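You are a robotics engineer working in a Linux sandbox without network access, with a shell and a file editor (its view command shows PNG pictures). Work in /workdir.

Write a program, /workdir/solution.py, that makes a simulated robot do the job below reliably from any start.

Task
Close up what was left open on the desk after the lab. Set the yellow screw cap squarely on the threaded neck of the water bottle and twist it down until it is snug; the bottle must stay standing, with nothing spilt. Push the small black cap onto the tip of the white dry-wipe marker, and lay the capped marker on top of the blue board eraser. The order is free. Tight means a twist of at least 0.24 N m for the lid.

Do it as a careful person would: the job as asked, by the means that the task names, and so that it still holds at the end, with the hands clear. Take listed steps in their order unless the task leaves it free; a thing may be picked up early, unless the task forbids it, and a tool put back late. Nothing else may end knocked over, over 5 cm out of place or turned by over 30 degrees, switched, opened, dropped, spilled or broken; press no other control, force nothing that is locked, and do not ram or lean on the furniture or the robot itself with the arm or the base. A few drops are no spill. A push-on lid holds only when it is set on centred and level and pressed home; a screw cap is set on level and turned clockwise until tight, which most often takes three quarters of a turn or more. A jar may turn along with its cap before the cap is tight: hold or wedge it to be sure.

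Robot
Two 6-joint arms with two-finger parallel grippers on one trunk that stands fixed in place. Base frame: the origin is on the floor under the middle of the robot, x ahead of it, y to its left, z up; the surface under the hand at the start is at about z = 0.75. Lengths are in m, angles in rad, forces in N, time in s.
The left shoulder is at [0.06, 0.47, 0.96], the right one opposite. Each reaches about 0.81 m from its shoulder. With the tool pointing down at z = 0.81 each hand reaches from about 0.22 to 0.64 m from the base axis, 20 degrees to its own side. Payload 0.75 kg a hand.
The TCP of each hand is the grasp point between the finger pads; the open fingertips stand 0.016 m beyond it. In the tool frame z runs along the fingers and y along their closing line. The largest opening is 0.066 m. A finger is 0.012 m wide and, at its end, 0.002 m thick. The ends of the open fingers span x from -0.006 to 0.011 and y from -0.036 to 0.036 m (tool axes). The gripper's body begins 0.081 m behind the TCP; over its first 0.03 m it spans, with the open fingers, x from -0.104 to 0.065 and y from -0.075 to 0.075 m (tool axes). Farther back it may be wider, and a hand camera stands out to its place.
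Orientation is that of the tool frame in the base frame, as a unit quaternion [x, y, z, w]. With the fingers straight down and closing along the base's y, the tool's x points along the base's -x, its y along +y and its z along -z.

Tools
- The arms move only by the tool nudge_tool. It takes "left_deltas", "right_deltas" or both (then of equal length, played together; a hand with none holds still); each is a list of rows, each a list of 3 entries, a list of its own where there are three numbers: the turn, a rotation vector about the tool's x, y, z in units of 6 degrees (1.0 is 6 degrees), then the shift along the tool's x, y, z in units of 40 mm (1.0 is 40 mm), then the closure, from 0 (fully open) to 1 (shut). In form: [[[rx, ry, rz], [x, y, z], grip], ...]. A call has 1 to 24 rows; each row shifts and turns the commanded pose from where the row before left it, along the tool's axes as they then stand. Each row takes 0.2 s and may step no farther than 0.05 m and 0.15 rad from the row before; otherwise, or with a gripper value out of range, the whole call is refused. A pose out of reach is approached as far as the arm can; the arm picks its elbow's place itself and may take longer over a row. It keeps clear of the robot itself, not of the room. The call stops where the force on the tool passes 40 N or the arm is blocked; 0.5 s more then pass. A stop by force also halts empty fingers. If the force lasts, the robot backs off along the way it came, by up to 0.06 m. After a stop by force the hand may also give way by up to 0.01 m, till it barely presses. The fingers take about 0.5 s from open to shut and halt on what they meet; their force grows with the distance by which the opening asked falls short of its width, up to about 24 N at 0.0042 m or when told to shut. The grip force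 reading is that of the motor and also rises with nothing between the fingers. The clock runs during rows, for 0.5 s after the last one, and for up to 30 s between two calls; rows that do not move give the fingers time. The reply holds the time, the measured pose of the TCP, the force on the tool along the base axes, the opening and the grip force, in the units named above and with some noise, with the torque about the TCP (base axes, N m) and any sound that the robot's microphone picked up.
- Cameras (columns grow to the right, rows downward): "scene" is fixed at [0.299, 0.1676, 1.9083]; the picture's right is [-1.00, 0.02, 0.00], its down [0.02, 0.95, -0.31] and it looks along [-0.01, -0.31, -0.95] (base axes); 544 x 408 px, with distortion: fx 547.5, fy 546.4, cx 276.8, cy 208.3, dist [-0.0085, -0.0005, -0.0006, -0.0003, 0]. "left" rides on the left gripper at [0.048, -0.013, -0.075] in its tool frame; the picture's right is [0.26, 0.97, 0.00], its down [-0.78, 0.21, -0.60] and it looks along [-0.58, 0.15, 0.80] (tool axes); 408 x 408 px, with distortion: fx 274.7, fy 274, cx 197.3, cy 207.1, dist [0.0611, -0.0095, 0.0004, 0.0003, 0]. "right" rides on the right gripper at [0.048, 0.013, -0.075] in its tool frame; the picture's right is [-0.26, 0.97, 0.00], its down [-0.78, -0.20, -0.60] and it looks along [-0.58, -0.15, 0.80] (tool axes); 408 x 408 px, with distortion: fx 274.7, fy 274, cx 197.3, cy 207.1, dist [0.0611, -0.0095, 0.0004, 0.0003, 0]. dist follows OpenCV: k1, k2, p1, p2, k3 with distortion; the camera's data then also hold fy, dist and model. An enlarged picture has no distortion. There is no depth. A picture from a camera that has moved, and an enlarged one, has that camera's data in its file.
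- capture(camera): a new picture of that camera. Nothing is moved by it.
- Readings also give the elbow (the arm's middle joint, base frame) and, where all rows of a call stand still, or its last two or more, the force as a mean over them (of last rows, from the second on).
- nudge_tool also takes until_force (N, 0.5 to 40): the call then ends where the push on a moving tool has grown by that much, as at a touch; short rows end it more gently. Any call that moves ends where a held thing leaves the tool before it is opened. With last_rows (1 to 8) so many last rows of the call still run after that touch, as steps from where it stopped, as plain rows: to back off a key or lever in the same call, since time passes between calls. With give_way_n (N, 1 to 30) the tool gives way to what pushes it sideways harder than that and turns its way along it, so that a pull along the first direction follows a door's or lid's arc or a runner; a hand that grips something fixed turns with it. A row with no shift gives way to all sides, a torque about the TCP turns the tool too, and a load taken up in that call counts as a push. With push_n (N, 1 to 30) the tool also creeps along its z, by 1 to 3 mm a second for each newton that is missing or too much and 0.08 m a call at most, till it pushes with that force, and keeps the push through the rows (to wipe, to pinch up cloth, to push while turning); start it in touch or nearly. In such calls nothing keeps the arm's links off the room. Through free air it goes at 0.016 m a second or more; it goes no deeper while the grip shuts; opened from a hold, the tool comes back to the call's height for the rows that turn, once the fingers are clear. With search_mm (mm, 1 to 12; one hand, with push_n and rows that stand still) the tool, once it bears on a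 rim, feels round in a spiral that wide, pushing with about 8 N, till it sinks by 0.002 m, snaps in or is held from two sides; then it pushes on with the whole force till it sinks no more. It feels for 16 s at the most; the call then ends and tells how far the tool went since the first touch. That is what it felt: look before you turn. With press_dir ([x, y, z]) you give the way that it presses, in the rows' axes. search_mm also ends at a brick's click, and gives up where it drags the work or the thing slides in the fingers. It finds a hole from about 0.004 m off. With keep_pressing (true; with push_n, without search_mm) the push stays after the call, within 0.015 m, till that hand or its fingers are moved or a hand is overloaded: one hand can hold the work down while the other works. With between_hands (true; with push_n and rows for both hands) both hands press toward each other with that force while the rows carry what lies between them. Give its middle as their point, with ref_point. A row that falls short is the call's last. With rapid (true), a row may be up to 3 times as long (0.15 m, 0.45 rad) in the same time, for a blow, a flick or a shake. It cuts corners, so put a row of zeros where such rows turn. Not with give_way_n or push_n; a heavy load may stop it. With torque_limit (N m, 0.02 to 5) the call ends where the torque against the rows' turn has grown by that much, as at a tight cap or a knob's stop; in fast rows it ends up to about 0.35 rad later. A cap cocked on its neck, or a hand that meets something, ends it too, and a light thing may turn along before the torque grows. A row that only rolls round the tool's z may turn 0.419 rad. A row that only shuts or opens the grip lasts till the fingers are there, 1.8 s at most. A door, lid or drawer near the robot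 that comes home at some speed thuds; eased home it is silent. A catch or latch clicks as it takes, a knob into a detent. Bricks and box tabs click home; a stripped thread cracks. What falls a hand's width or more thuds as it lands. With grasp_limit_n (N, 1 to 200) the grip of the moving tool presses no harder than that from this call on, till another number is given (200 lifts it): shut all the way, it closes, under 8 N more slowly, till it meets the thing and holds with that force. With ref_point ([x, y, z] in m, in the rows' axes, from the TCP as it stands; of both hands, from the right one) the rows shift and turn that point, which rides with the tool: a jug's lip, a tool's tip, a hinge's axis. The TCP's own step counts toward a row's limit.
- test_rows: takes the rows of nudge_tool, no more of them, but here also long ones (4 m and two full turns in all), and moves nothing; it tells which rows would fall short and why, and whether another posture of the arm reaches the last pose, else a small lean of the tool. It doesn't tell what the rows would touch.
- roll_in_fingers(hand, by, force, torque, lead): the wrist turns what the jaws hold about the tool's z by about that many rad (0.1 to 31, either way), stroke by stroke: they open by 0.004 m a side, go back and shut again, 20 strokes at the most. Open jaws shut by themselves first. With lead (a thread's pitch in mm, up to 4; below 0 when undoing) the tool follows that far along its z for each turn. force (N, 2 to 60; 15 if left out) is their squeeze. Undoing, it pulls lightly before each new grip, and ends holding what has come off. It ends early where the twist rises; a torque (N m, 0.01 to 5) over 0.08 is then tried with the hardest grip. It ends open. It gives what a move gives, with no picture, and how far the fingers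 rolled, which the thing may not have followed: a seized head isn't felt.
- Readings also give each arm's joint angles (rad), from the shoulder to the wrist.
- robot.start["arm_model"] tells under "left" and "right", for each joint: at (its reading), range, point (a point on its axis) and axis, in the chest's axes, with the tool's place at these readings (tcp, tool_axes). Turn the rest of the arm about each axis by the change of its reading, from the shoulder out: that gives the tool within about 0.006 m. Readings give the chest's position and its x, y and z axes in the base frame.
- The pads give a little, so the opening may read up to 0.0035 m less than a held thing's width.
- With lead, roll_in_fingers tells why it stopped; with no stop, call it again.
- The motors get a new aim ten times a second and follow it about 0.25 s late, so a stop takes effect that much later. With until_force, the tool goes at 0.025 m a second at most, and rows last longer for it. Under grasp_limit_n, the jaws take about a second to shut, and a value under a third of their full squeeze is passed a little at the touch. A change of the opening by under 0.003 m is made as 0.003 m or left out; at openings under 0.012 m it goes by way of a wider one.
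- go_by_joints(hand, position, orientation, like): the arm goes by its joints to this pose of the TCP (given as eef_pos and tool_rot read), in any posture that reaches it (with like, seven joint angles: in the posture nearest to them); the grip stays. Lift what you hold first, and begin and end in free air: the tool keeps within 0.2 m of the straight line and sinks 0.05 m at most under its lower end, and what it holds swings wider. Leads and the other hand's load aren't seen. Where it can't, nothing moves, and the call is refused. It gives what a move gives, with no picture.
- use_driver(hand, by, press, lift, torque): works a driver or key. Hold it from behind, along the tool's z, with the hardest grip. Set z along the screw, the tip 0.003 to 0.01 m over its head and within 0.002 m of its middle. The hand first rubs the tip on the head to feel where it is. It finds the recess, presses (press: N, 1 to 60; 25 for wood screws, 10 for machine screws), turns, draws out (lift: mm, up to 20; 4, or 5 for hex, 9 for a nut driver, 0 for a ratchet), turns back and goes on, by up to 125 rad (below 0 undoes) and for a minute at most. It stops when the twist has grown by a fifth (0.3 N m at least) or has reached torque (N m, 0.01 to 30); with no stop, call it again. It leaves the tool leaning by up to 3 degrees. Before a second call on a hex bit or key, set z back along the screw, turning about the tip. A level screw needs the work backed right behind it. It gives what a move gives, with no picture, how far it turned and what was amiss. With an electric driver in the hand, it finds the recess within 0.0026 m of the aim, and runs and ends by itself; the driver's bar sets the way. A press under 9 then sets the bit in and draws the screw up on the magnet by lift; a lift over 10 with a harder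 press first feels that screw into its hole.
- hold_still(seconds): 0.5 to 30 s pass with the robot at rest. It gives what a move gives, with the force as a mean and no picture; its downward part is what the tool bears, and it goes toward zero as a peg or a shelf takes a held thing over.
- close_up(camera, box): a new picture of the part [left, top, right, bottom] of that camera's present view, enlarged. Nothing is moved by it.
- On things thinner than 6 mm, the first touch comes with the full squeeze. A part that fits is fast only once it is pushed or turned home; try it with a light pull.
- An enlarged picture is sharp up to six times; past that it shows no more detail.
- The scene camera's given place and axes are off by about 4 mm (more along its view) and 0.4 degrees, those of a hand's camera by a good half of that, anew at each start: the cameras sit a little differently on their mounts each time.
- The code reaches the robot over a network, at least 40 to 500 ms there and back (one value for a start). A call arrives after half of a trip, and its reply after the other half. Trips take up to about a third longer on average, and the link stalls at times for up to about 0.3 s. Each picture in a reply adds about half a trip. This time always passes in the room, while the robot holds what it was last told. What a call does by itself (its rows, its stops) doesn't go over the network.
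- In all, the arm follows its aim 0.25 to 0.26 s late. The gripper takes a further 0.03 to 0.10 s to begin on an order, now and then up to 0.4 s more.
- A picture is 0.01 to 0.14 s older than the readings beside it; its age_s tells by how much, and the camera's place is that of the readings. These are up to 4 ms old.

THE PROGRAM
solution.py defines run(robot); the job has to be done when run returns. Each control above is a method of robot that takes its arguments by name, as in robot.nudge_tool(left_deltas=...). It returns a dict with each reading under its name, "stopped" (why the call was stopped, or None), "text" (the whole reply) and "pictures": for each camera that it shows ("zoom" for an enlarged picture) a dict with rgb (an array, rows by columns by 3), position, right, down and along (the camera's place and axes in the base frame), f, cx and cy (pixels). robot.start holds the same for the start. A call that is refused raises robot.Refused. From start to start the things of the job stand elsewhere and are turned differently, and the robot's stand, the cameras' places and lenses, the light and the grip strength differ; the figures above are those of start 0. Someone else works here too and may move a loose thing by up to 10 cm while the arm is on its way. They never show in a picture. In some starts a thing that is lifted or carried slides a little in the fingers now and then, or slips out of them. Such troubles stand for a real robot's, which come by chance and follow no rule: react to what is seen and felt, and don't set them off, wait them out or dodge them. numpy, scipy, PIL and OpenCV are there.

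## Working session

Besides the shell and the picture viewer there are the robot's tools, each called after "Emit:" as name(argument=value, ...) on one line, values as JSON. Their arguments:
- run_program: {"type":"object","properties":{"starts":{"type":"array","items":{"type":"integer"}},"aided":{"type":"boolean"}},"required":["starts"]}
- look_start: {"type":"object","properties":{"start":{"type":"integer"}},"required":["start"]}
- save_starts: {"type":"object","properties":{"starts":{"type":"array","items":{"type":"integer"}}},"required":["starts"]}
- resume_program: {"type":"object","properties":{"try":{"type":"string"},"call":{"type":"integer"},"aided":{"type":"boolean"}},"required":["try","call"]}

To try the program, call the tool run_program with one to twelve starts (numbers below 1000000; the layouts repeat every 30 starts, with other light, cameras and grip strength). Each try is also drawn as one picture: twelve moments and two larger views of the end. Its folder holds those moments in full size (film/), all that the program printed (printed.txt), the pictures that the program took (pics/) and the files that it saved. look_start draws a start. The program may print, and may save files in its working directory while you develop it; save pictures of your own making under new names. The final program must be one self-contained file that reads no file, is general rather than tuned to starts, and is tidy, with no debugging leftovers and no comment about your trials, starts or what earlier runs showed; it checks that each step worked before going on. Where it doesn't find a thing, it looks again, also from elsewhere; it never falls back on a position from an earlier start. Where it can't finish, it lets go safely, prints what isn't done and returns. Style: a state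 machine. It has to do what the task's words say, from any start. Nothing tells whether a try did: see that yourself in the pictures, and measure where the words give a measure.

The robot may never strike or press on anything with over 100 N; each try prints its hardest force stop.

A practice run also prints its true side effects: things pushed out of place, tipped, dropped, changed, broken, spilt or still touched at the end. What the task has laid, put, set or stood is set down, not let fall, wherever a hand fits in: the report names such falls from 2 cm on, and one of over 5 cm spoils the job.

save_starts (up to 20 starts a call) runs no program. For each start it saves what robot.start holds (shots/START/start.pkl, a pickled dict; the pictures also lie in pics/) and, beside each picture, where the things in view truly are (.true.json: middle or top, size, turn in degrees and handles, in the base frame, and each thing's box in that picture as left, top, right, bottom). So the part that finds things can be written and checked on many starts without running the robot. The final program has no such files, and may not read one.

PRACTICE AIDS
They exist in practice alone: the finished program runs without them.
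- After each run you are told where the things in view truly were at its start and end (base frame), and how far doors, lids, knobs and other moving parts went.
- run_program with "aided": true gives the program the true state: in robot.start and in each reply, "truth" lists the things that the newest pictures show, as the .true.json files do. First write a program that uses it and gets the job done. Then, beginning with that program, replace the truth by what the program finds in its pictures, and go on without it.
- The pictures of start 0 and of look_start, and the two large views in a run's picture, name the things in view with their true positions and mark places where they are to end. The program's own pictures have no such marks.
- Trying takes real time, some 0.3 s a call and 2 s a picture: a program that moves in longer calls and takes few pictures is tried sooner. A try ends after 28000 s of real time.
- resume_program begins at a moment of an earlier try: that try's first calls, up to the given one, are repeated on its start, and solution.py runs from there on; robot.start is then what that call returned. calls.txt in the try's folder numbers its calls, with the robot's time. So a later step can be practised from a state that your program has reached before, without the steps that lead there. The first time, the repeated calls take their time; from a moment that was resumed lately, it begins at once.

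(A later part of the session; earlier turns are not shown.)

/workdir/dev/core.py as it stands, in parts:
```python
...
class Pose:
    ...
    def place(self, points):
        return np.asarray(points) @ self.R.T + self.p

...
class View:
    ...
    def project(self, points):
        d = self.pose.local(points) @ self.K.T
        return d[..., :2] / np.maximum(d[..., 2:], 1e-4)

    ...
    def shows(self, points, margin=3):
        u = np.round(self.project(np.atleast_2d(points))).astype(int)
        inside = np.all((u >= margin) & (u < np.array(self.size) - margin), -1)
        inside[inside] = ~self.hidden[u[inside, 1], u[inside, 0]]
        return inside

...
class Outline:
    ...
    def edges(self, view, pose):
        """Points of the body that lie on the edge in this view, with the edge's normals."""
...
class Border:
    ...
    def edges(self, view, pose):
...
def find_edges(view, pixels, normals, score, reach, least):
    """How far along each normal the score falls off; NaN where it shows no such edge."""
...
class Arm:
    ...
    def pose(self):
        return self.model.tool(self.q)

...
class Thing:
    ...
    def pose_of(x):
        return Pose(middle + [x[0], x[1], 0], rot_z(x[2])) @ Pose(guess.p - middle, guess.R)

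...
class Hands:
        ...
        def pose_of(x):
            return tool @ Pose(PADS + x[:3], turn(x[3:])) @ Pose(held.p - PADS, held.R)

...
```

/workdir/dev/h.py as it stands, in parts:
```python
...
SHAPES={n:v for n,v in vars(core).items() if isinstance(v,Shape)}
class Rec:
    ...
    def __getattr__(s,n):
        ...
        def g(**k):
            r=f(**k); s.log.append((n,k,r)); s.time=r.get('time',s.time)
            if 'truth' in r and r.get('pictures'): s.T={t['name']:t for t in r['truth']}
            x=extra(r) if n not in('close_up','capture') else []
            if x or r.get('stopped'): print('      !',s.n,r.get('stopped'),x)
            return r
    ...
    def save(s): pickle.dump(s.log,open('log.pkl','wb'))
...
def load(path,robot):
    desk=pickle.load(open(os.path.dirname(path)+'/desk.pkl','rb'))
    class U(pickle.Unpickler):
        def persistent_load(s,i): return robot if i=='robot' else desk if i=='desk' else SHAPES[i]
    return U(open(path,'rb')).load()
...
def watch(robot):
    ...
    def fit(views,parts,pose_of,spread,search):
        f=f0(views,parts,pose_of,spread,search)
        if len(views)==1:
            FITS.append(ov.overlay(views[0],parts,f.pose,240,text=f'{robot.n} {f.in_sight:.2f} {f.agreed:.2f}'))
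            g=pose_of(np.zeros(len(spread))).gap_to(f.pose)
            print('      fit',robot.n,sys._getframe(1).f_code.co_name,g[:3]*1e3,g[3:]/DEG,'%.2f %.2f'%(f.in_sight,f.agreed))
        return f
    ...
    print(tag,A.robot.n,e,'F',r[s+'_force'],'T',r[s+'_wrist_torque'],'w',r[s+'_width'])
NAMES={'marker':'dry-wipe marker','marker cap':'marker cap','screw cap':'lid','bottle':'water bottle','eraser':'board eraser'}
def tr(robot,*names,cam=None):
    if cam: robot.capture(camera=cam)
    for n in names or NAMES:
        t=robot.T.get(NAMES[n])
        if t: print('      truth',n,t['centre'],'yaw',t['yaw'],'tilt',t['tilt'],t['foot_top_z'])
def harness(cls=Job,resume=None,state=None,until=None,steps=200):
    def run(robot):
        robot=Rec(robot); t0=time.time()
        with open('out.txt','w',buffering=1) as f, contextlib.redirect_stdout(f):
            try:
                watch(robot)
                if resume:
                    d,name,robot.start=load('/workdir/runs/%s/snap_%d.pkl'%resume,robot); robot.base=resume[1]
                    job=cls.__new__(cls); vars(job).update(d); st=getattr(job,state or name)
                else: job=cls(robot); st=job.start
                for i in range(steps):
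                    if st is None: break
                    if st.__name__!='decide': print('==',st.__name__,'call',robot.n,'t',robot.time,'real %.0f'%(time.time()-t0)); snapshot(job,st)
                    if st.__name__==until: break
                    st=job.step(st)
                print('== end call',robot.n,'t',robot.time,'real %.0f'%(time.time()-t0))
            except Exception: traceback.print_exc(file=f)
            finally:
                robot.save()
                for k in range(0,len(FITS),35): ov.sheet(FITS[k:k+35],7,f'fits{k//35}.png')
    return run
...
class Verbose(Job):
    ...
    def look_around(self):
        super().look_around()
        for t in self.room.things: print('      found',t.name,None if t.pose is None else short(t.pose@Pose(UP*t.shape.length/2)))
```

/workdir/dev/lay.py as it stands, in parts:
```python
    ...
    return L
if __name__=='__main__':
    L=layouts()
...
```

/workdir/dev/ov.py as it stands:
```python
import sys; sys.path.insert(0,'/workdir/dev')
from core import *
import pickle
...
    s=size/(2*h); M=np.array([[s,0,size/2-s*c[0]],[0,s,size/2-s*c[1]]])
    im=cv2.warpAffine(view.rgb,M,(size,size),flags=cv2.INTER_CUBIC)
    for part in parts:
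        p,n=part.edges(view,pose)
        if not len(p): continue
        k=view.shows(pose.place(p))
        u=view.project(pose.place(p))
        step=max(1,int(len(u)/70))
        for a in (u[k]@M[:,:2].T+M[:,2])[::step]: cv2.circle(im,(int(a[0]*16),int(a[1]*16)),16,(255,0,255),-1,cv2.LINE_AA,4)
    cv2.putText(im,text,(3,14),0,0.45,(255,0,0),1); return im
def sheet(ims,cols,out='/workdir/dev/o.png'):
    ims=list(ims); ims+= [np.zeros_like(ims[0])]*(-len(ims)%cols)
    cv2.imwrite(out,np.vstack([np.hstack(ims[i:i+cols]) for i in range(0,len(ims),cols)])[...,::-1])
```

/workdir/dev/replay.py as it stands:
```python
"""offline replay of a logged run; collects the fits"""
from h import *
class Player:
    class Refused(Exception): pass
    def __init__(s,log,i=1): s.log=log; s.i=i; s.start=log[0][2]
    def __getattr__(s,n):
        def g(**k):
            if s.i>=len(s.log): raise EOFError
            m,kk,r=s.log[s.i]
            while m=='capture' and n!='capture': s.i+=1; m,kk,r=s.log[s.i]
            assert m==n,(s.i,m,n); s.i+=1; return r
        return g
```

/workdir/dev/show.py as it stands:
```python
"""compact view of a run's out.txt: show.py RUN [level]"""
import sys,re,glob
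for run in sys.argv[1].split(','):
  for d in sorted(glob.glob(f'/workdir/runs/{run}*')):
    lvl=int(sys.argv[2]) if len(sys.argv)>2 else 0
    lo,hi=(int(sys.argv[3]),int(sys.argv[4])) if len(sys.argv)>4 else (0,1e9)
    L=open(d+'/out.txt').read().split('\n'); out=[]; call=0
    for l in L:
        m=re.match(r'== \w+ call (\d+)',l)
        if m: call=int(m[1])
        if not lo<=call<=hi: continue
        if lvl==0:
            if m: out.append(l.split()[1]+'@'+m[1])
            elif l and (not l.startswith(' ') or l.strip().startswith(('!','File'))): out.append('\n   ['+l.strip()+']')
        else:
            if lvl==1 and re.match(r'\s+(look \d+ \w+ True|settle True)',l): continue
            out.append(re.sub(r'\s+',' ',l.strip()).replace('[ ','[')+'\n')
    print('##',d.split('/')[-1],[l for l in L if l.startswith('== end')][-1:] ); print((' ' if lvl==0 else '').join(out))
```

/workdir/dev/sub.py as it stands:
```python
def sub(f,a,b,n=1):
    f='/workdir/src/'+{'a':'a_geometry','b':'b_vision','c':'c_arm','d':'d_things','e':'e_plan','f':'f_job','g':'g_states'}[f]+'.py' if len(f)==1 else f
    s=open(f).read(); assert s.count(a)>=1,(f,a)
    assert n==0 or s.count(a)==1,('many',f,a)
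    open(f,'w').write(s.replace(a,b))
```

```bash
cd /workdir; python dev/show.py 019_start2 1 82 404 | cut -c1-170
```

```text
## 019_start2 ['== end call 985 t 1287.7 real 1855']
== set_cap_on call 82 t 105.2 real 133
fit 86 fit_resting [-0.58 0.63 0. ] [0. 0. 0.] 1.00 0.47
fit 89 fit_resting [0.29 0.07 0. ] [0. 0. -0.] 1.00 0.47
grip 101 0.0205 21.0
fit 103 sight_in_hand [-0.28 1.22 -1.43] [0.08 -0.48 0. ] 0.65 0.90
in hand True moved [-0.56 1.16 1.42] [0.28 -0.4 0. ] middle [377.08 -124.23 808.9 ] tilt 0.5 az 136
truth marker cap [0.384, -0.127, 0.81] yaw -46.0 tilt 1 [0.793, 0.827]
fit 106 fit_resting [-0.35 -0.09 0. ] [0. 0. 0.] 1.00 0.69
fit 108 sight_in_hand [-0.06 -0.03 0.23] [0.15 -0.22 -0.01] 0.65 0.87
in hand True moved [0.14 0.04 -0.23] [0.05 -0.26 0. ] middle [317.58 -221.92 906.22] tilt 1.3 az -140
truth marker cap [0.325, -0.226, 0.907] yaw -45.0 tilt 1 [0.89, 0.925]
fit 110 fit_resting [-0.11 -0.13 0. ] [0. 0. 0.] 1.00 0.61
settle False in 12 168 err [1.02 0.79 3.6 ] [0.44 -0.44 0.01] F [6.2, 4.8, -2.5] T [-0.28, 0.26, 0.05] w 0.0205
fit 172 sight_in_hand [0.46 0.4 0.21] [1.25 -1.37 -0.01] 0.64 0.86
in hand True moved [-0.05 -0.02 -0.2 ] [0.08 -1.86 -0.01] middle [315.13 -223.83 902.43] tilt 2.0 az -137
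truth marker cap [0.322, -0.227, 0.904] yaw -45.0 tilt 2 [0.886, 0.921]
fit 174 fit_resting [-0.12 0.12 0. ] [0. 0. 0.] 0.99 0.74
settle False in 12 210 err [-0. -0.42 4.39] [0.21 -0.25 -0.19] F [4.1, 3.3, -3.8] T [-0.1, 0.24, -0.05] w 0.0205
settle False in 12 225 err [0.14 0.04 4.28] [0.26 -0.4 -0.1 ] F [4.3, 4.0, -2.2] T [-0.03, -0.11, 0.05] w 0.0205
settle False in 12 240 err [0.68 0.55 5.36] [0.34 -0.36 -0.03] F [1.2, -0.6, -3.6] T [-0.15, 0.3, -0.05] w 0.0205
fit 244 sight_in_hand [0.51 0.48 0.27] [1.61 -1.68 -0.04] 0.63 0.86
in hand True moved [0. -0. -0.25] [0.05 -2.33 0.02] middle [316.28 -223.5 903.21] tilt 2.7 az -135
truth marker cap [0.323, -0.227, 0.904] yaw -45.0 tilt 2 [0.887, 0.922]
fit 246 fit_resting [0.26 0.34 0. ] [0. 0. 0.] 1.00 0.78
settle False in 12 299 err [-1. -1.81 1.59] [-0. -0.1 -0.06] F [-1.2, -2.1, -6.2] T [0.1, -0.01, -0.03] w 0.0205
fit 303 sight_in_hand [0.47 0.5 0.23] [1.74 -1.59 -0.01] 0.63 0.90
in hand True moved [0.03 -0.01 -0.21] [-0.1 -2.35 -0.02] middle [315.62 -223.62 901.54] tilt 2.3 az -134
truth marker cap [0.323, -0.228, 0.902] yaw -45.0 tilt 2 [0.885, 0.92]
fit 305 fit_resting [-0.18 -0.05 0. ] [0. 0. 0.] 0.94 0.76
truth marker cap [0.323, -0.228, 0.868] yaw -41.0 tilt 0 [0.851, 0.885]
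== press_cap call 322 t 373.1 real 584
fit 324 fit_resting [0. 0.13 0. ] [0. 0. 0.] 1.00 0.57
! 338 None ['heard: snap']
fit 344 fit_resting [0.28 -0.45 0. ] [0. 0. -0.] 1.00 0.69
== lay_down call 344 t 399.0 real 626
marker pick p[0.312, -0.214, 0.812] lean55 az-75 q[1.6 -0.6 1.6 -0.5] | put p[0.311, -0.208, 0.77] lean35 az180 q[1.7 0.4 1.3 -2.7]
fit 348 fit_resting [-0.33 1.89 0. ] [0. 0. -0.] 0.64 0.29
lay_down: the marker is not where it was
== recover call 348 t 404.9 real 634
== survey call 348 t 404.9 real 634
found bottle [311.4 -362.86 856.5 ] tilt 0.0 az 0
found eraser [455.84 -252.51 764. ] tilt 0.0 az 0
found screw cap [233.56 -308.93 756.5 ] tilt 0.0 az 0
found marker None
found marker cap None
== shift_bottle call 365 t 440.7 real 684
bottle pick p[0.314, -0.36, 0.959] lean0 az-135 q[2.1 -0. 1.2 -0.4] | put p[0.382, -0.142, 0.959] lean0 az-135 q[1.4 0. 1.4 0. ]
fit 369 fit_resting [0.64 1.08 0. ] [0. 0. -0.] 1.00 1.00
fit 372 fit_resting [-0.13 -0.03 0. ] [0. 0. -0.] 1.00 0.90
grip 383 0.0262 20.7
fit 385 sight_in_hand [0.73 0.49 -2.92] [-0. -0. -0.] 0.63 0.99
in hand True moved [-0.89 -0.2 2.91] [0. -0. 0.] middle [311.41 -360.78 864.25] tilt 0.6 az -27
truth bottle [0.318, -0.364, 0.867] yaw 115.0 tilt 0 [0.761, 0.974]
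! 386 None ['heard: thud']
fit 388 sight_in_hand [-0.18 -0.06 0.7 ] [-0. -0. 0.] 0.62 1.00
in hand True moved [0.18 0.09 -0.7 ] [0. -0. -0.] middle [377.88 -143.89 866.13] tilt 0.0 az -169
truth bottle [0.383, -0.148, 0.869] yaw 116.0 tilt 1 [0.762, 0.976]
truth bottle [0.384, -0.149, 0.856] yaw 116.0 tilt 0 [0.75, 0.963]
believed [377.92 -144.1 856.5 ]
fit 404 fit_resting [-0.41 -2.19 0. ] [0. 0. 0.] 1.00 0.87
== steady_bottle call 404 t 486.6 real 755
fit 407 fit_resting [-0.21 0.01 0. ] [0. 0. 0.] 1.00 0.94
fit 411 seat_camera [-5.09 -2.58 4.67] [0.03 -0. -0.03] 1.00 0.60
fit 413 seat_camera [-2.5 -1.55 0.4 ] [0. -0.01 0.01] 1.00 0.76
fit 415 seat_camera [-2.47 -1.56 0.44] [0. -0.01 0. ] 1.00 0.89
fit 417 fit_resting [0.11 0.51 0. ] [0. 0. 0.] 1.00 0.93
grip 421 0.0535 20.3
fit 423 fit_resting [0.39 -0.27 0. ] [0. 0. -0.] 1.00 0.84
```

View /workdir/runs/019_start2/fits0.png

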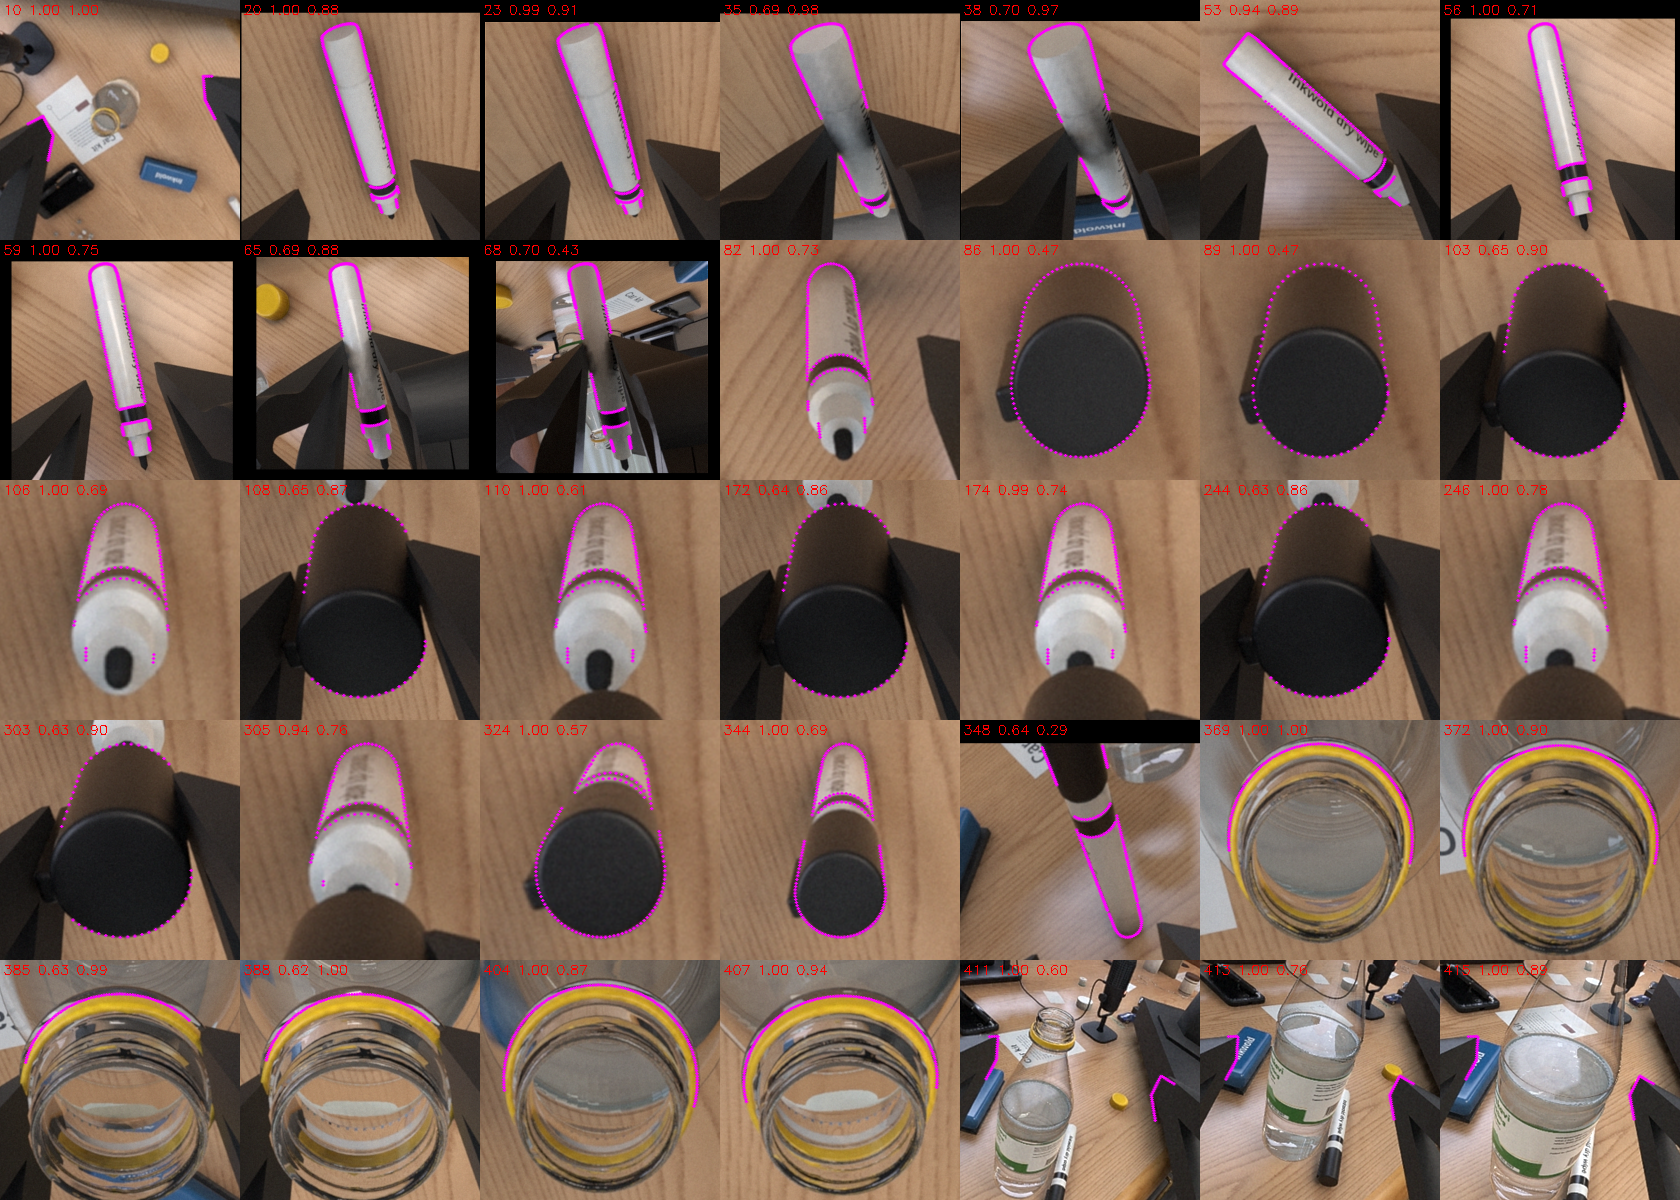

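```bash
cd /workdir; python dev/show.py 019_start1 1 0 202 | cut -c1-170
```

```text
## 019_start1 ['== end call 715 t 1015.2 real 1405']
== start call 0 t 0 real 0
== survey call 4 t 4.4 real 6
fit 6 seat_camera [2.53 0.09 -2.87] [-0.01 0. 0.01] 1.00 1.00
found bottle [306.42 -204.28 856.5 ] tilt 0.0 az 0
found eraser [410.01 -242.21 764. ] tilt 0.0 az 0
found screw cap [240.33 -309.69 756.5 ] tilt 0.0 az 0
found marker [540.3 -72.79 758.5 ] tilt 90.0 az 45
found marker cap [382.1 -126.76 767. ] tilt 0.0 az 0
== lay_down call 12 t 21.4 real 26
marker pick p[0.526, -0.088, 0.77] lean15 az45 q[1.1 0. 0.9 -0.1] | put p[0.564, -0.307, 0.77] lean15 az112 q[1.2 0.3 1.1 -1.9]
fit 16 fit_resting [0.87 1.31 0. ] [0. 0. -0.03] 1.00 0.89
fit 19 fit_resting [0.08 -0.29 0. ] [0. 0. -0.01] 1.00 0.94
grip 23 0.0155 32.5
fit 25 sight_in_hand [1.19 1.01 0.26] [-0.26 0.3 -0.08] 0.70 0.97
in hand True moved [-1.46 -0.22 0.54] [-0.01 0.39 0.08] middle [541.76 -73.01 792.85] tilt 91.4 az 45
truth marker [0.541, -0.074, 0.793] yaw -45.0 tilt 91 [0.781, 0.805]
fit 28 sight_in_hand [-0.32 0.08 0.5 ] [-2.49 -1.01 -0.29] 0.63 0.94
in hand True moved [0.53 -0.03 2.32] [0.05 2.69 0.27] middle [557.61 -287.6 804.66] tilt 92.9 az 112
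truth marker [0.558, -0.289, 0.805] yaw 21.0 tilt 93 [0.791, 0.82]
truth marker [0.555, -0.29, 0.758] yaw 23.0 tilt 90 [0.747, 0.77]
believed [554.98 -288.34 758.5 ]
fit 40 fit_resting [-0.26 0.28 0. ] [0. 0. 0.03] 1.00 0.85
== stand_up call 40 t 59.1 real 71
marker pick p[0.557, -0.293, 0.765] lean40 az-67 q[1.2 -0.7 1.3 -1.1] | put p[0.553, -0.282, 0.806] lean50 az-60 q[1.2 -0.9 1.3 2.1]
fit 43 fit_resting [0.66 -1.55 0. ] [0. 0. 0.05] 1.00 0.80
fit 46 fit_resting [0.11 0.37 0. ] [0. 0. 0.02] 1.00 0.78
grip 56 0.0155 33.0
fit 58 sight_in_hand [0.05 0.27 -0.8 ] [-2.06 -0.88 -0.28] 0.71 0.91
in hand True moved [-2.2 -0.45 2.34] [-0.16 2.24 0.23] middle [556.06 -287.64 800.62] tilt 92.4 az 112
truth marker [0.556, -0.288, 0.804] yaw 23.0 tilt 90 [0.792, 0.815]
fit 62 sight_in_hand [0.17 -0.91 -0.41] [-3.6 -1.41 0. ] 0.70 0.81
in hand True moved [2.41 0.31 -2.22] [0.37 -3.83 -0.45] middle [555.24 -285.34 855.97] tilt 3.8 az 111
truth marker [0.556, -0.287, 0.857] yaw -123.0 tilt 2 [0.795, 0.918]
truth marker [0.554, -0.289, 0.811] yaw -123.0 tilt 0 [0.75, 0.872]
believed [554.28 -289.17 811.5 ]
fit 73 fit_resting [-0.48 1.78 0. ] [0. 0. -0.] 1.00 0.72
== set_cap_on call 73 t 101.0 real 124
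fit 77 fit_resting [-0.54 0.29 0. ] [0. 0. -0.] 1.00 0.53
fit 80 fit_resting [0.14 0.12 0. ] [0. 0. 0.] 1.00 0.53
grip 93 0.0178 33.1
fit 95 sight_in_hand [0.06 0.82 -0.86] [0.97 -0.24 0.01] 0.55 0.84
in hand True moved [-0.53 0.02 0.86] [0.24 -0.97 -0. ] middle [382.74 -127.63 811.33] tilt 1.1 az -133
truth marker cap [0.384, -0.129, 0.812] yaw -45.0 tilt 1 [0.795, 0.83]
fit 98 fit_resting [-0.17 -0.36 0. ] [0. 0. 0.] 1.00 0.79
fit 100 sight_in_hand [-0.37 -0.13 -1.79] [0.48 -2.19 -0. ] 0.58 0.82
in hand True moved [1.02 0.01 1.82] [0.11 -2.24 0. ] middle [552.57 -287.86 899.31] tilt 2.1 az -173
truth marker cap [0.552, -0.29, 0.9] yaw -117.0 tilt 1 [0.883, 0.917]
fit 102 fit_resting [0.05 -0.02 0. ] [0. 0. 0.] 0.92 0.87
truth marker cap [0.553, -0.29, 0.868] yaw -118.0 tilt 0 [0.851, 0.885]
== press_cap call 117 t 155.3 real 200
fit 119 fit_resting [-0.34 -0.2 0. ] [0. 0. -0.] 1.00 0.75
! 130 None ['heard: snap']
fit 136 fit_resting [0.03 -0.39 0. ] [0. 0. 0.] 1.00 0.80
== lay_down call 136 t 179.2 real 242
marker pick p[0.548, -0.278, 0.812] lean55 az-60 q[1.2 -1. 1.4 -1. ] | put p[0.558, -0.293, 0.77] lean35 az-68 q[1.2 -0.6 1.2 2. ]
fit 141 fit_resting [-0.64 1.12 0. ] [0. 0. -0.] 0.63 0.63
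fit 144 fit_resting [0.15 -0.2 0. ] [0. 0. -0.] 0.53 0.71
grip 154 0.0155 32.9
fit 156 sight_in_hand [1.67 -1.49 -2.74] [-0.02 -0.43 0.04] 0.39 0.80
in hand True moved [-1.2 -0.27 3.09] [0.24 0.24 0.27] middle [554.98 -288.5 856.39] tilt 0.5 az -171
truth marker [0.555, -0.289, 0.853] yaw -122.0 tilt 0 [0.792, 0.914]
fit 160 sight_in_hand [0.16 -0.41 0.07] [-0.2 -0.02 0.06] 0.39 0.82
in hand True moved [-0.27 -0.08 0.38] [0.01 -0.19 -0.08] middle [556.08 -288.03 803.52] tilt 90.2 az 113
truth marker [0.558, -0.292, 0.804] yaw 23.0 tilt 90 [0.792, 0.816]
truth marker [0.556, -0.292, 0.759] yaw 23.0 tilt 90 [0.748, 0.77]
believed [555.71 -288.45 758.5 ]
fit 173 fit_resting [-0.97 1.53 0. ] [0. 0. 0.23] 0.92 0.70
== lay_on_eraser call 173 t 228.8 real 317
marker pick p[0.555, -0.289, 0.77] lean33 az-67 q[1.2 -0.6 1.2 2. ] | put p[0.409, -0.244, 0.798] lean33 az-119 q[1.3 -0.2 1.6 2.8]
fit 176 fit_resting [0.92 -1.03 0. ] [0. 0. -0.] 0.67 0.76
fit 179 fit_resting [-0.41 0.06 0. ] [0. 0. 0.06] 0.61 0.77
grip 186 0.0155 33.3
fit 188 sight_in_hand [-0.66 -1.55 -0.63] [0.25 0.22 -0.45] 0.40 0.88
in hand True moved [-0.83 -0.68 0.87] [0.33 0.32 0.31] middle [552.84 -291.19 799.1 ] tilt 89.9 az 112
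truth marker [0.554, -0.294, 0.8] yaw 23.0 tilt 90 [0.789, 0.811]
fit 191 fit_resting [-6.68 3.35 0. ] [0. 0. 8.54] 0.19 0.45
lay_on_eraser: the eraser is not where it was
== recover call 191 t 248.5 real 350
fit 194 sight_in_hand [0.14 0.07 -0. ] [-0.05 0.11 0.13] 0.40 0.86
in hand True moved [0.01 -0. -0.01] [0.03 0. -0.18] middle [556.3 -290.12 800.98] tilt 90.3 az 113
truth marker [0.558, -0.293, 0.802] yaw 23.0 tilt 90 [0.791, 0.813]
truth marker [0.555, -0.291, 0.759] yaw 23.0 tilt 90 [0.748, 0.77]
believed [553.25 -288.21 758.5 ]
== survey call 202 t 262.1 real 373
found bottle [306.42 -204.18 856.5 ] tilt 0.0 az 0
found eraser [410.02 -242.11 764. ] tilt 0.0 az 0
found screw cap [240.44 -309.77 756.5 ] tilt 0.0 az 0
found marker [553.27 -285.64 758.5 ] tilt 90.0 az 113
found marker cap None
```

View /workdir/runs/019_start1/fits0.png

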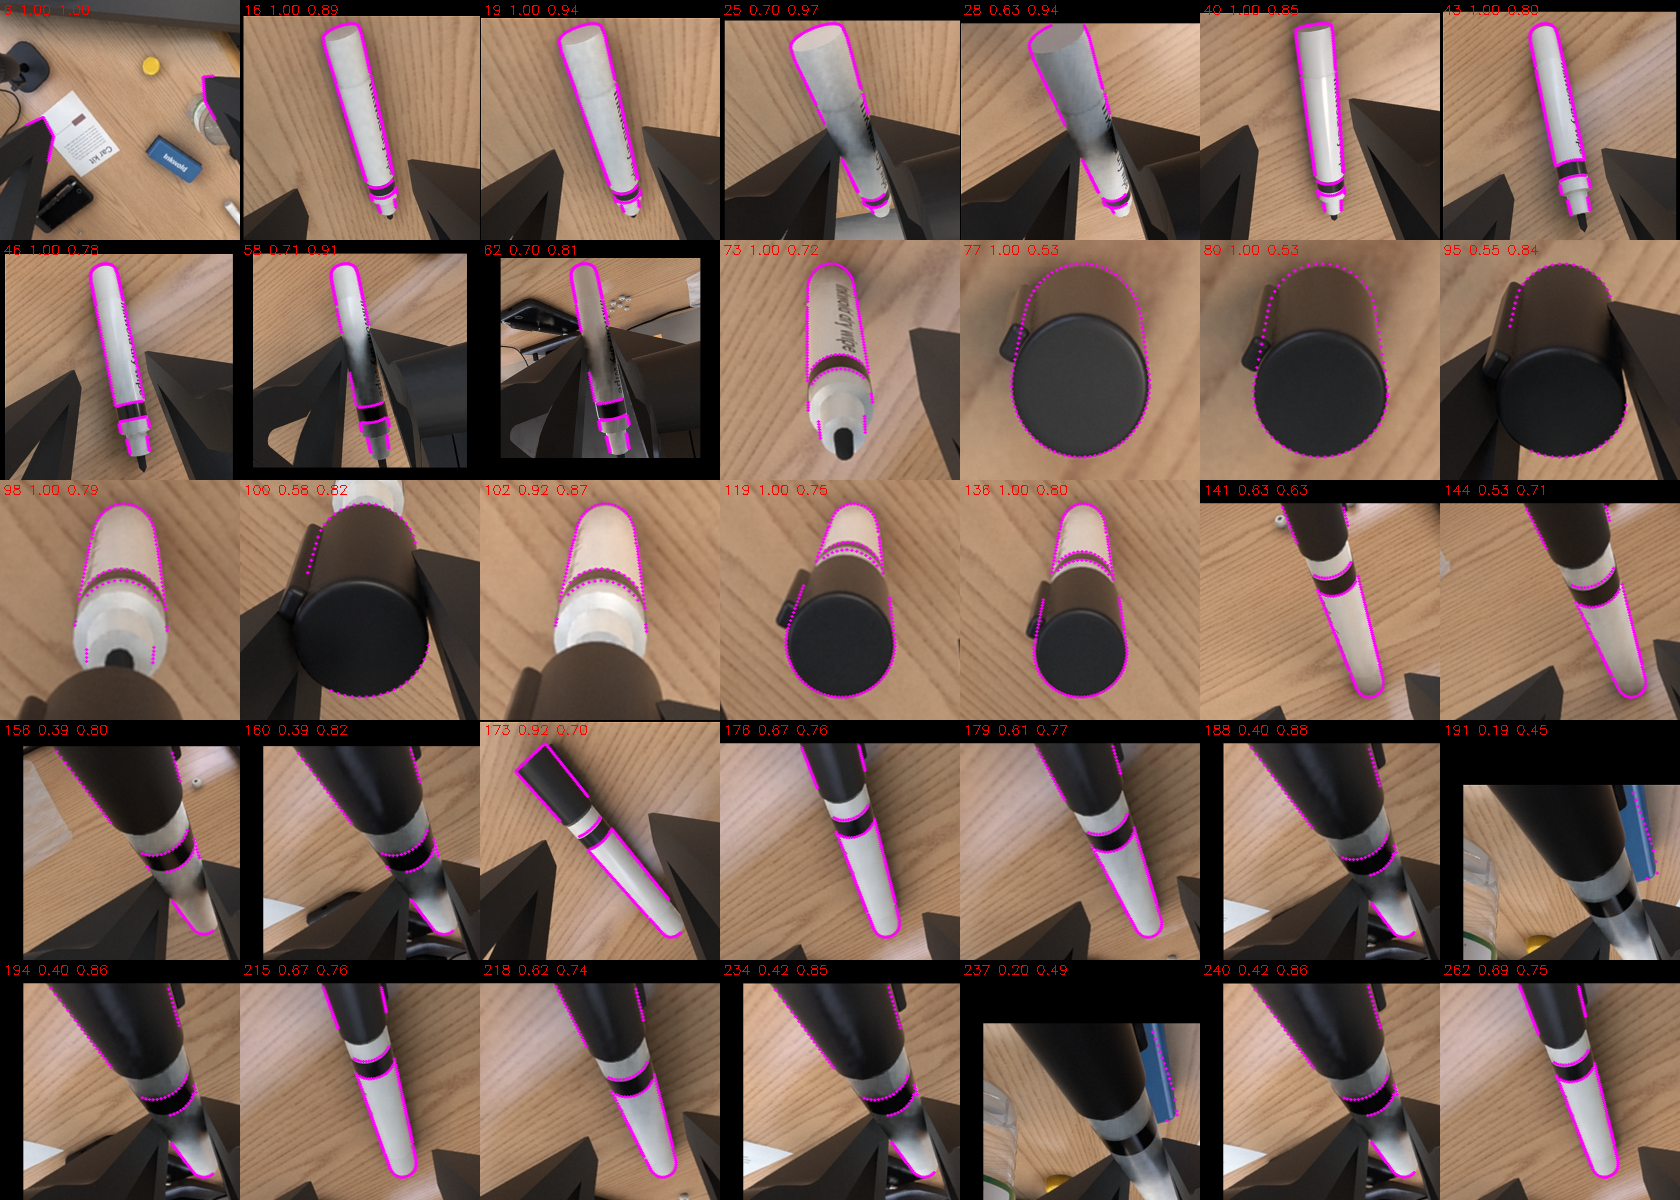

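```bash
cd /workdir/dev; python - <<'E'
from sub import sub
sub('h.py',"FITS=[]\n","""FITS=[]; CASES=[]
def light(v):
    w=copy.copy(v); w.hidden=np.packbits(v.hidden); return w
def heavy(w):
    v=copy.copy(w); v.hidden=np.unpackbits(w.hidden)[:w.size[0]*w.size[1]].reshape(w.size[::-1])>0; return v
def cases(run):
    C=pickle.load(open(glob.glob(f'/workdir/runs/{run}*/cases.pkl')[0],'rb'))
    for c in C: c['views']=[heavy(v) for v in c['views']]
    return C
""")
sub('h.py',"""            g=pose_of(np.zeros""","""            fr=sys._getframe(1).f_locals
            if 'shape' in fr: CASES.append(dict(call=robot.n,kind=sys._getframe(1).f_code.co_name,shape=next(n for n,v in SHAPES.items() if v is fr['shape']),views=[light(v) for v in views],guess=pose_of(np.zeros(len(spread))),search=search,fit=f,tool=fr.get('tool'),truth=dict(robot.T)))
            g=pose_of(np.zeros""")
sub('h.py',"""        super().look_around()
""","""        super().look_around()
        CASES.append(dict(call=self.robot.n,kind='survey',shape=None,views=[light(v) for v in self.views],truth=dict(self.robot.T),found={t.name:t.pose for t in self.room.things}))
""")
sub('h.py',"robot.save()","robot.save(); pickle.dump(CASES,open('cases.pkl','wb'))")
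sub('h.py',"steps=200","steps=45")
sub('h.py',"if 'truth' in r and r.get('pictures'): s.T={t['name']:t for t in r['truth']}","if 'truth' in r and r.get('pictures'): s.T={**s.T,**{t['name']:dict(t,call=s.n) for t in r['truth']}}")
sub('h.py',"t['foot_top_z'])","t['foot_top_z'],'' if t['call']==robot.n else 'OLD')")
E
cat > extract.py <<'E'
from replay import *
run,last=sys.argv[1],int(sys.argv[2])
log=pickle.load(open(f'/workdir/runs/{run}/log.pkl','rb'))[:last]
os.makedirs(f'/tmp/x/{run}',exist_ok=True); os.chdir(f'/tmp/x/{run}')
harness(Verbose)(Player(log))
os.system(f'cp cases.pkl /workdir/runs/{run}/; tail -n 2 out.txt; grep == out.txt | tail -n 1')
E
(python extract.py 019_start0 300 & python extract.py 019_start1 260; wait); python extract.py 019_start2 600; df -h /workdir | tail -1; du -sh ../runs
```

```text
                        ^^^^^^^^^^^^^^
EOFError
== recover call 294 t 460.4 real 17
                        ^^^^^^^^^^^^^^
EOFError
== lay_on_eraser call 258 t 348.4 real 20
                        ^^^^^^^^^^^^^^
EOFError
== lay_on_eraser call 591 t 734.3 real 30
/dev/vda        252G  4.1G   78G   6% /
2.0G	../runs
```

```bash
cd /workdir/dev; cat ov.py; cat > t_b.py <<'E'
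from h import *
import core
C=cases('019_start2')
def edges_img(v,parts,pose,size=620):
    pts=np.vstack([v.project(pose.place(p.body)) for p in parts]); lo,hi=pts.min(0).clip(0,None),pts.max(0).clip(None,407); c=(lo+hi)/2; h=(hi-lo).max()/2+8; s=size/2/h
    M=np.array([[s,0,size/2-s*c[0]],[0,s,size/2-s*c[1]]]); im=cv2.warpAffine(v.rgb,M,(size,size),flags=cv2.INTER_CUBIC)
    for part in parts:
        P,N=part.edges(v,pose)
        if not len(P): continue
        k=v.shows(pose.place(P)); P,N=P[k],N[k]
        if not len(P): continue
        u=v.project(pose.place(P)); off=find_edges(v,u,N,part.score,3,part.least)
        for a,n,o in zip(u,N,off):
            f=lambda p:tuple(int(x) for x in np.round(M@np.r_[p,1]))
            cv2.circle(im,f(a),1,(255,0,0) if np.isnan(o) else (255,0,255),-1)
            if not np.isnan(o): cv2.circle(im,f(a+n*o),1,(0,255,0),-1)
    return im
if __name__=='__main__':
    ims=[edges_img(c['views'][0],SHAPES[c['shape']].parts,c['fit'].pose) for c in C if c['call'] in (348,68)]
    s=[c for c in C if c['kind']=='survey'][1]
    ims.append(cv2.resize(np.vstack([np.hstack([v.rgb for v in s['views'][k:k+2]]) for k in (0,2)]),(620,620)))
    cv2.imwrite('o.png',np.hstack(ims)[...,::-1])
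    for c in C:
        if c['call']==348: print(c['fit'].pose.p,c['truth']['dry-wipe marker'])
E
python t_b.py
```

```text
import sys; sys.path.insert(0,'/workdir/dev')
from core import *
import pickle
def overlay(view,parts,pose,size=400,pad=0.12,text=''):
    pts=np.vstack([view.project(pose.place(p.body)) for p in parts]); pts=np.clip(pts,0,view.size[0]); lo,hi=pts.min(0),pts.max(0); c=(lo+hi)/2; h=max((hi-lo).max()*(0.5+pad),8)
    s=size/(2*h); M=np.array([[s,0,size/2-s*c[0]],[0,s,size/2-s*c[1]]])
    im=cv2.warpAffine(view.rgb,M,(size,size),flags=cv2.INTER_CUBIC)
    for part in parts:
        p,n=part.edges(view,pose)
        if not len(p): continue
        k=view.shows(pose.place(p))
        u=view.project(pose.place(p))
        step=max(1,int(len(u)/70))
        for a in (u[k]@M[:,:2].T+M[:,2])[::step]: cv2.circle(im,(int(a[0]*16),int(a[1]*16)),16,(255,0,255),-1,cv2.LINE_AA,4)
    cv2.putText(im,text,(3,14),0,0.45,(255,0,0),1); return im
def sheet(ims,cols,out='/workdir/dev/o.png'):
    ims=list(ims); ims+= [np.zeros_like(ims[0])]*(-len(ims)%cols)
    cv2.imwrite(out,np.vstack([np.hstack(ims[i:i+cols]) for i in range(0,len(ims),cols)])[...,::-1])
[ 0.31 -0.22  0.75] {'name': 'dry-wipe marker', 'centre': [0.322, -0.227, 0.811], 'size': [0.017, 0.017, 0.122], 'yaw': -139.0, 'tilt': 0, 'foot_top_z': [0.75, 0.872], 'call': 348}
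```

View /workdir/dev/o.png

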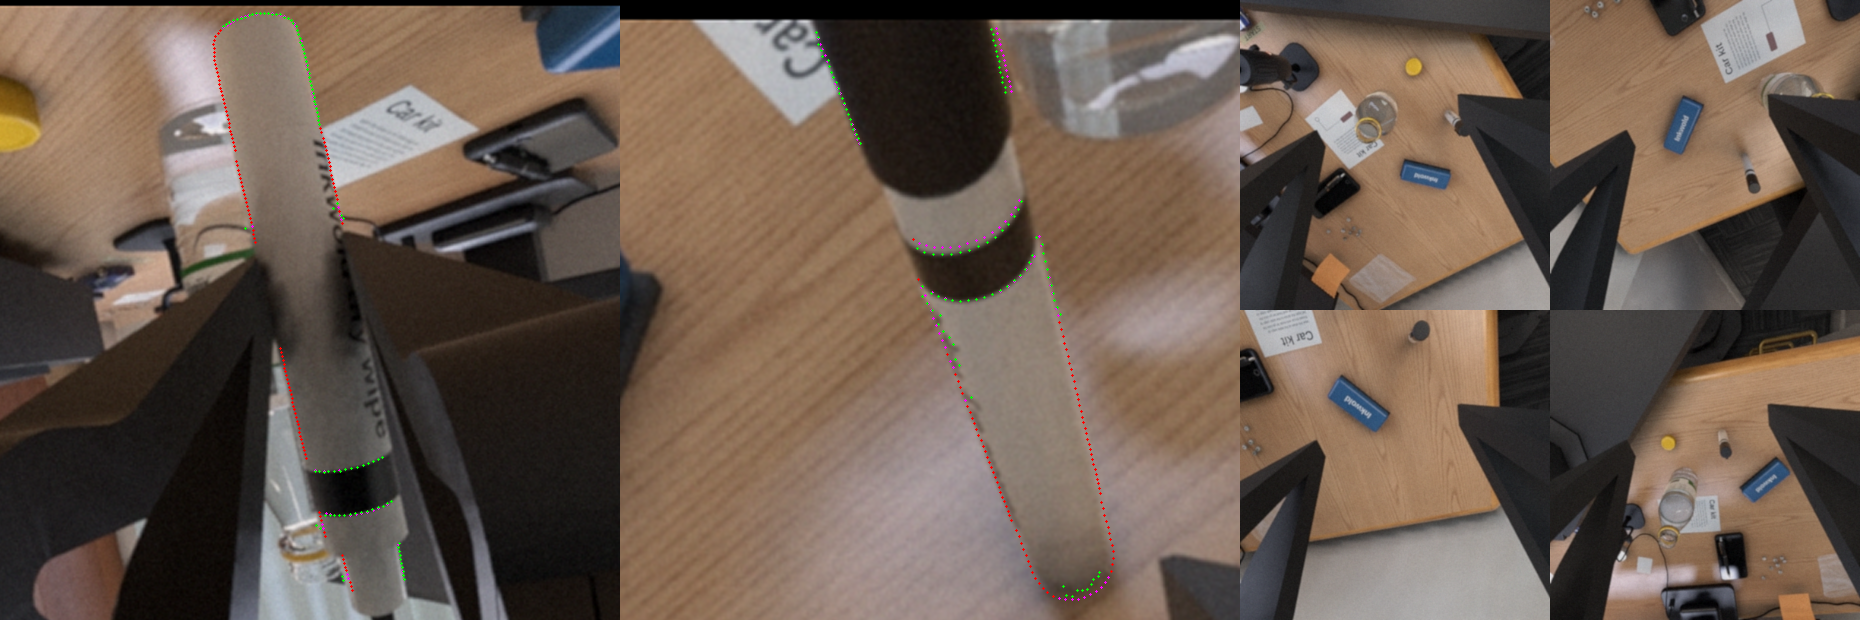

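```bash
cd /workdir/dev; cat > t_m.py <<'E'
from replay import *
run,lo,hi=sys.argv[1],int(sys.argv[2]),int(sys.argv[3])
log=pickle.load(open(f'/workdir/runs/{run}/log.pkl','rb'))[:hi]
os.makedirs(f'/tmp/x/{run}',exist_ok=True); os.chdir(f'/tmp/x/{run}')
J=[]
class D(Verbose):
    def start(s): J.append(s); return super().start()
p0=Arm.play
def play(s,rows,**k):
    p0(s,rows,**k); j=J[0]
    if s.robot.n>=lo and j.carried and j.marker.pose is not None:
        print('PLAY',s.robot.n,sys._getframe(1).f_code.co_name,((s.pose@j.held).p-j.marker.pose.p)*1e3,'off',(s.command-s.q)[:5]*1e3,'lead',s.lead[:,1]*1e3)
Arm.play=play
harness(D)(Player(log))
os.system('grep PLAY out.txt | cut -c5- | tr -s " "')
E
python t_m.py 019_start2 111 172
```

```text
 111 follow [ 3.17 2.85 130.36] off [-1.33 0.2 12.22 3.16 -3.73] lead [-32.75 0.95]
 112 settle [ 1.59 1.4 128.35] off [-1.04 -0.1 12.92 2.68 -1.01] lead [-32.75 0.65]
 113 settle [ 0.76 0.66 127.41] off [-0.78 -0.53 13.12 2.23 0.47] lead [-32.75 0.65]
 114 follow [ 3.35 2.71 118.22] off [ 0.44 0.17 13.48 1.57 -6.22] lead [-32.75 0.65]
 115 settle [ 0.87 0.43 115.29] off [ 1.4 0.79 10.1 0.74 -2.3 ] lead [-32.75 0.46]
 116 settle [ 0.4 0.2 114.51] off [ 1.72 0.66 9.23 0.3 -0.16] lead [-32.75 0.46]
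 117 dip [ 0.05 -0.82 109.95] off [ 1.27 12.06 9.7 3.71 0.62] lead [-32.75 0.46]
 118 dip [ 0.16 -0.6 109.97] off [ 0.81 12.5 10.19 4.08 0.94] lead [-32.75 0.46]
 119 follow [ 0.66 0.34 116.47] off [ 0.65 -29.69 1.64 5.32 4.47] lead [-32.75 0.46]
 120 settle [ 0.9 0.58 117.23] off [ 0.77 -27.74 2.58 5.72 5.65] lead [-31.52 0.46]
 121 settle [ -0.21 -0.56 117.45] off [ 0.73 -27.3 3.44 6.79 0.17] lead [-31.52 0.46]
 122 settle [ -0.26 -0.62 117.83] off [ 0.74 -26.43 4.41 7.78 -3.95] lead [-31.52 0.46]
 123 settle [ -0.25 1.09 118. ] off [ 0.29 -25.96 5.35 3.37 -2.65] lead [-31.52 0.46]
 124 settle [ -0.12 1.22 118.18] off [ -0.28 -25.6 6.53 0.93 -2.53] lead [-31.52 0.46]
 125 settle [ 0.23 1.46 118.25] off [ -0.57 -25.41 7.67 -1.71 -0.69] lead [-31.52 0.46]
 126 settle [ 0.93 0.63 118.34] off [ -1.48 -25.05 8.71 2.07 0.49] lead [-31.52 0.46]
 127 settle [ 0.9 0.52 118.43] off [ -1.98 -24.46 9.35 3.86 1.95] lead [-31.52 0.46]
 128 settle [ 0.77 0.38 118.39] off [ -2.37 -23.94 9.32 5.4 3.83] lead [-31.52 0.46]
 129 settle [ 0.68 0.12 118.3 ] off [ -2.52 -23.85 9.09 7.15 5.4 ] lead [-31.52 0.46]
 130 settle [ 0.26 -0.12 118.15] off [ -2.94 -23.35 7.76 8.61 6.87] lead [-31.52 0.46]
 131 dip [ -2.64 -2.56 109.95] off [ 0.52 12.35 7.03 1.59 1.32] lead [-31.52 0.46]
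 132 dip [ -2.61 -2.5 109.96] off [ 1.03 12.81 7.14 0.56 1.41] lead [-31.52 0.46]
 133 follow [ 0.96 -0.69 116.47] off [ 1.93 -28.83 2.15 2.22 -4.5 ] lead [-31.52 0.46]
 134 settle [ 1.3 -0.16 116.75] off [ 1.63 -27.97 3. 4.16 -1.66] lead [-30.44 0.46]
 135 settle [ 0.83 0.45 116.77] off [ 1.46 -27.45 3.28 2.08 1.8 ] lead [-30.44 0.46]
 136 settle [ 0.85 0.47 116.93] off [ 1.25 -27.06 3.97 1.2 4.56] lead [-30.44 0.46]
 137 settle [ 0.24 0.11 116.96] off [ 0.5 -26.81 4.31 0.52 4.88] lead [-30.44 0.46]
 138 settle [ 0.22 0.01 117.13] off [ 0.07 -26.02 4.24 -0.1 6.23] lead [-30.44 0.46]
 139 settle [ 0.15 0.02 117.2 ] off [ -0.53 -25.75 4.22 -0.81 7.57] lead [-30.44 0.46]
 140 settle [ 0.39 -1.48 117.39] off [ -0.48 -25.24 4.18 3.91 5.16] lead [-30.44 0.46]
 141 settle [ 0.35 -1.52 117.6 ] off [ -0.56 -25.08 4.58 7.04 3.13] lead [-30.44 0.46]
 142 settle [ -0.22 -1.04 117.67] off [ -0.13 -24.59 4.33 5.4 1.76] lead [-30.44 0.46]
 143 dip [ -1.8 -2.2 109.84] off [ 1.15 12.03 4.03 1.98 3.14] lead [-30.44 0.46]
 144 dip [ -1.72 -2.12 109.85] off [ 1.36 12.41 4.27 1.64 3.3 ] lead [-30.44 0.46]
 145 follow [ 0.87 0.73 116.43] off [ -1.22 -29.38 -3.83 5.68 -0.15] lead [-30.44 0.46]
 146 settle [ 0.65 2.21 116.91] off [ -2.51 -29.04 -0.23 2.54 -1.2 ] lead [-30.02 0.46]
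 147 settle [ 1.08 2.72 117.25] off [ -4.36 -27.99 2.82 1.82 0.06] lead [-30.02 0.46]
 148 settle [ 1.54 2.55 117.39] off [ -5.97 -27.08 5.26 2.91 2.49] lead [-30.02 0.46]
 149 settle [ 2.42 0.82 117.33] off [ -2.4 -27.03 7.59 3.41 2.83] lead [-30.02 0.46]
 150 settle [ 2.35 0.66 117.31] off [ -0.4 -26.81 9.71 4.14 3.35] lead [-30.02 0.46]
 151 settle [ 1.12 -0.19 116.66] off [ 1.21 -25.48 7.51 4.41 4.42] lead [-30.02 0.46]
 152 settle [ 0.96 -0.27 116.65] off [ 2.83 -25.26 6.52 4.76 5.01] lead [-30.02 0.46]
 153 settle [ 0.11 0.13 116.82] off [ 1.83 -24.91 5.83 5.45 3.81] lead [-30.02 0.46]
 154 dip [ -1.81 -1.73 109.5 ] off [ 2.52 10.57 6.12 4.59 0.65] lead [-30.02 0.46]
 155 dip [ -1.71 -1.52 109.54] off [ 2.44 11.56 6.35 4.33 1.25] lead [-30.02 0.46]
 156 follow [ 0.72 1.83 116.67] off [ 1.01 -29.54 6.05 3.44 -2.65] lead [-30.02 0.46]
 157 settle [ 0.78 2.2 116.97] off [ -1.51 -27.92 8.55 5.14 0.99] lead [-29.83 0.46]
 158 settle [ 0.5 2.04 116.94] off [ -3.33 -27.63 10.87 5.57 3.72] lead [-29.83 0.46]
 159 settle [ -1.13 0.49 115.89] off [ -5.2 -25.96 6.9 6.24 7.02] lead [-29.83 0.46]
 160 settle [ -1.24 0.31 115.86] off [ -6.87 -25.87 4.99 6.84 9.45] lead [-29.83 0.46]
 161 settle [ -1.34 0.21 116.02] off [ -8.58 -25.01 2.59 7.48 12.03] lead [-29.83 0.46]
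 162 settle [ -0.69 -1.7 116.03] off [ -5.26 -25.4 0.88 8.47 10.47] lead [-29.83 0.46]
 163 settle [ -1.21 -2.15 116.32] off [ -3.55 -24.75 -0.96 9.37 6.82] lead [-29.83 0.46]
 164 settle [ -1.44 -1.82 116.62] off [ -0.77 -24.14 -2.65 6.45 4.03] lead [-29.83 0.46]
 165 settle [ -1.37 -0.97 117.25] off [ -0.24 -24.37 -1.66 5.21 -0.28] lead [-29.83 0.46]
 166 settle [ -1.15 -0.86 117.59] off [ 0.48 -23.55 -1.46 4.87 -3.44] lead [-29.83 0.46]
 167 settle [ -0.03 0.28 117.92] off [ 0.9 -23.4 -0.14 4.59 -1.57] lead [-29.83 0.46]
 168 settle [ 0.56 0.89 118.06] off [ 1.27 -22.99 0.89 4.2 2.31] lead [-29.83 0.46]
 169 dip [ -1.2 -0.03 109.57] off [-0.14 10.49 1.57 4.1 3.25] lead [-29.83 0.46]
 170 dip [ -1.12 0.13 109.58] off [-0.29 11.52 1.93 4.02 3.48] lead [-29.83 0.46]
 171 follow [ 0.13 1.2 135.23] off [ -3.82 -30.69 -3.92 3.29 2.95] lead [-29.83 0.46]
```

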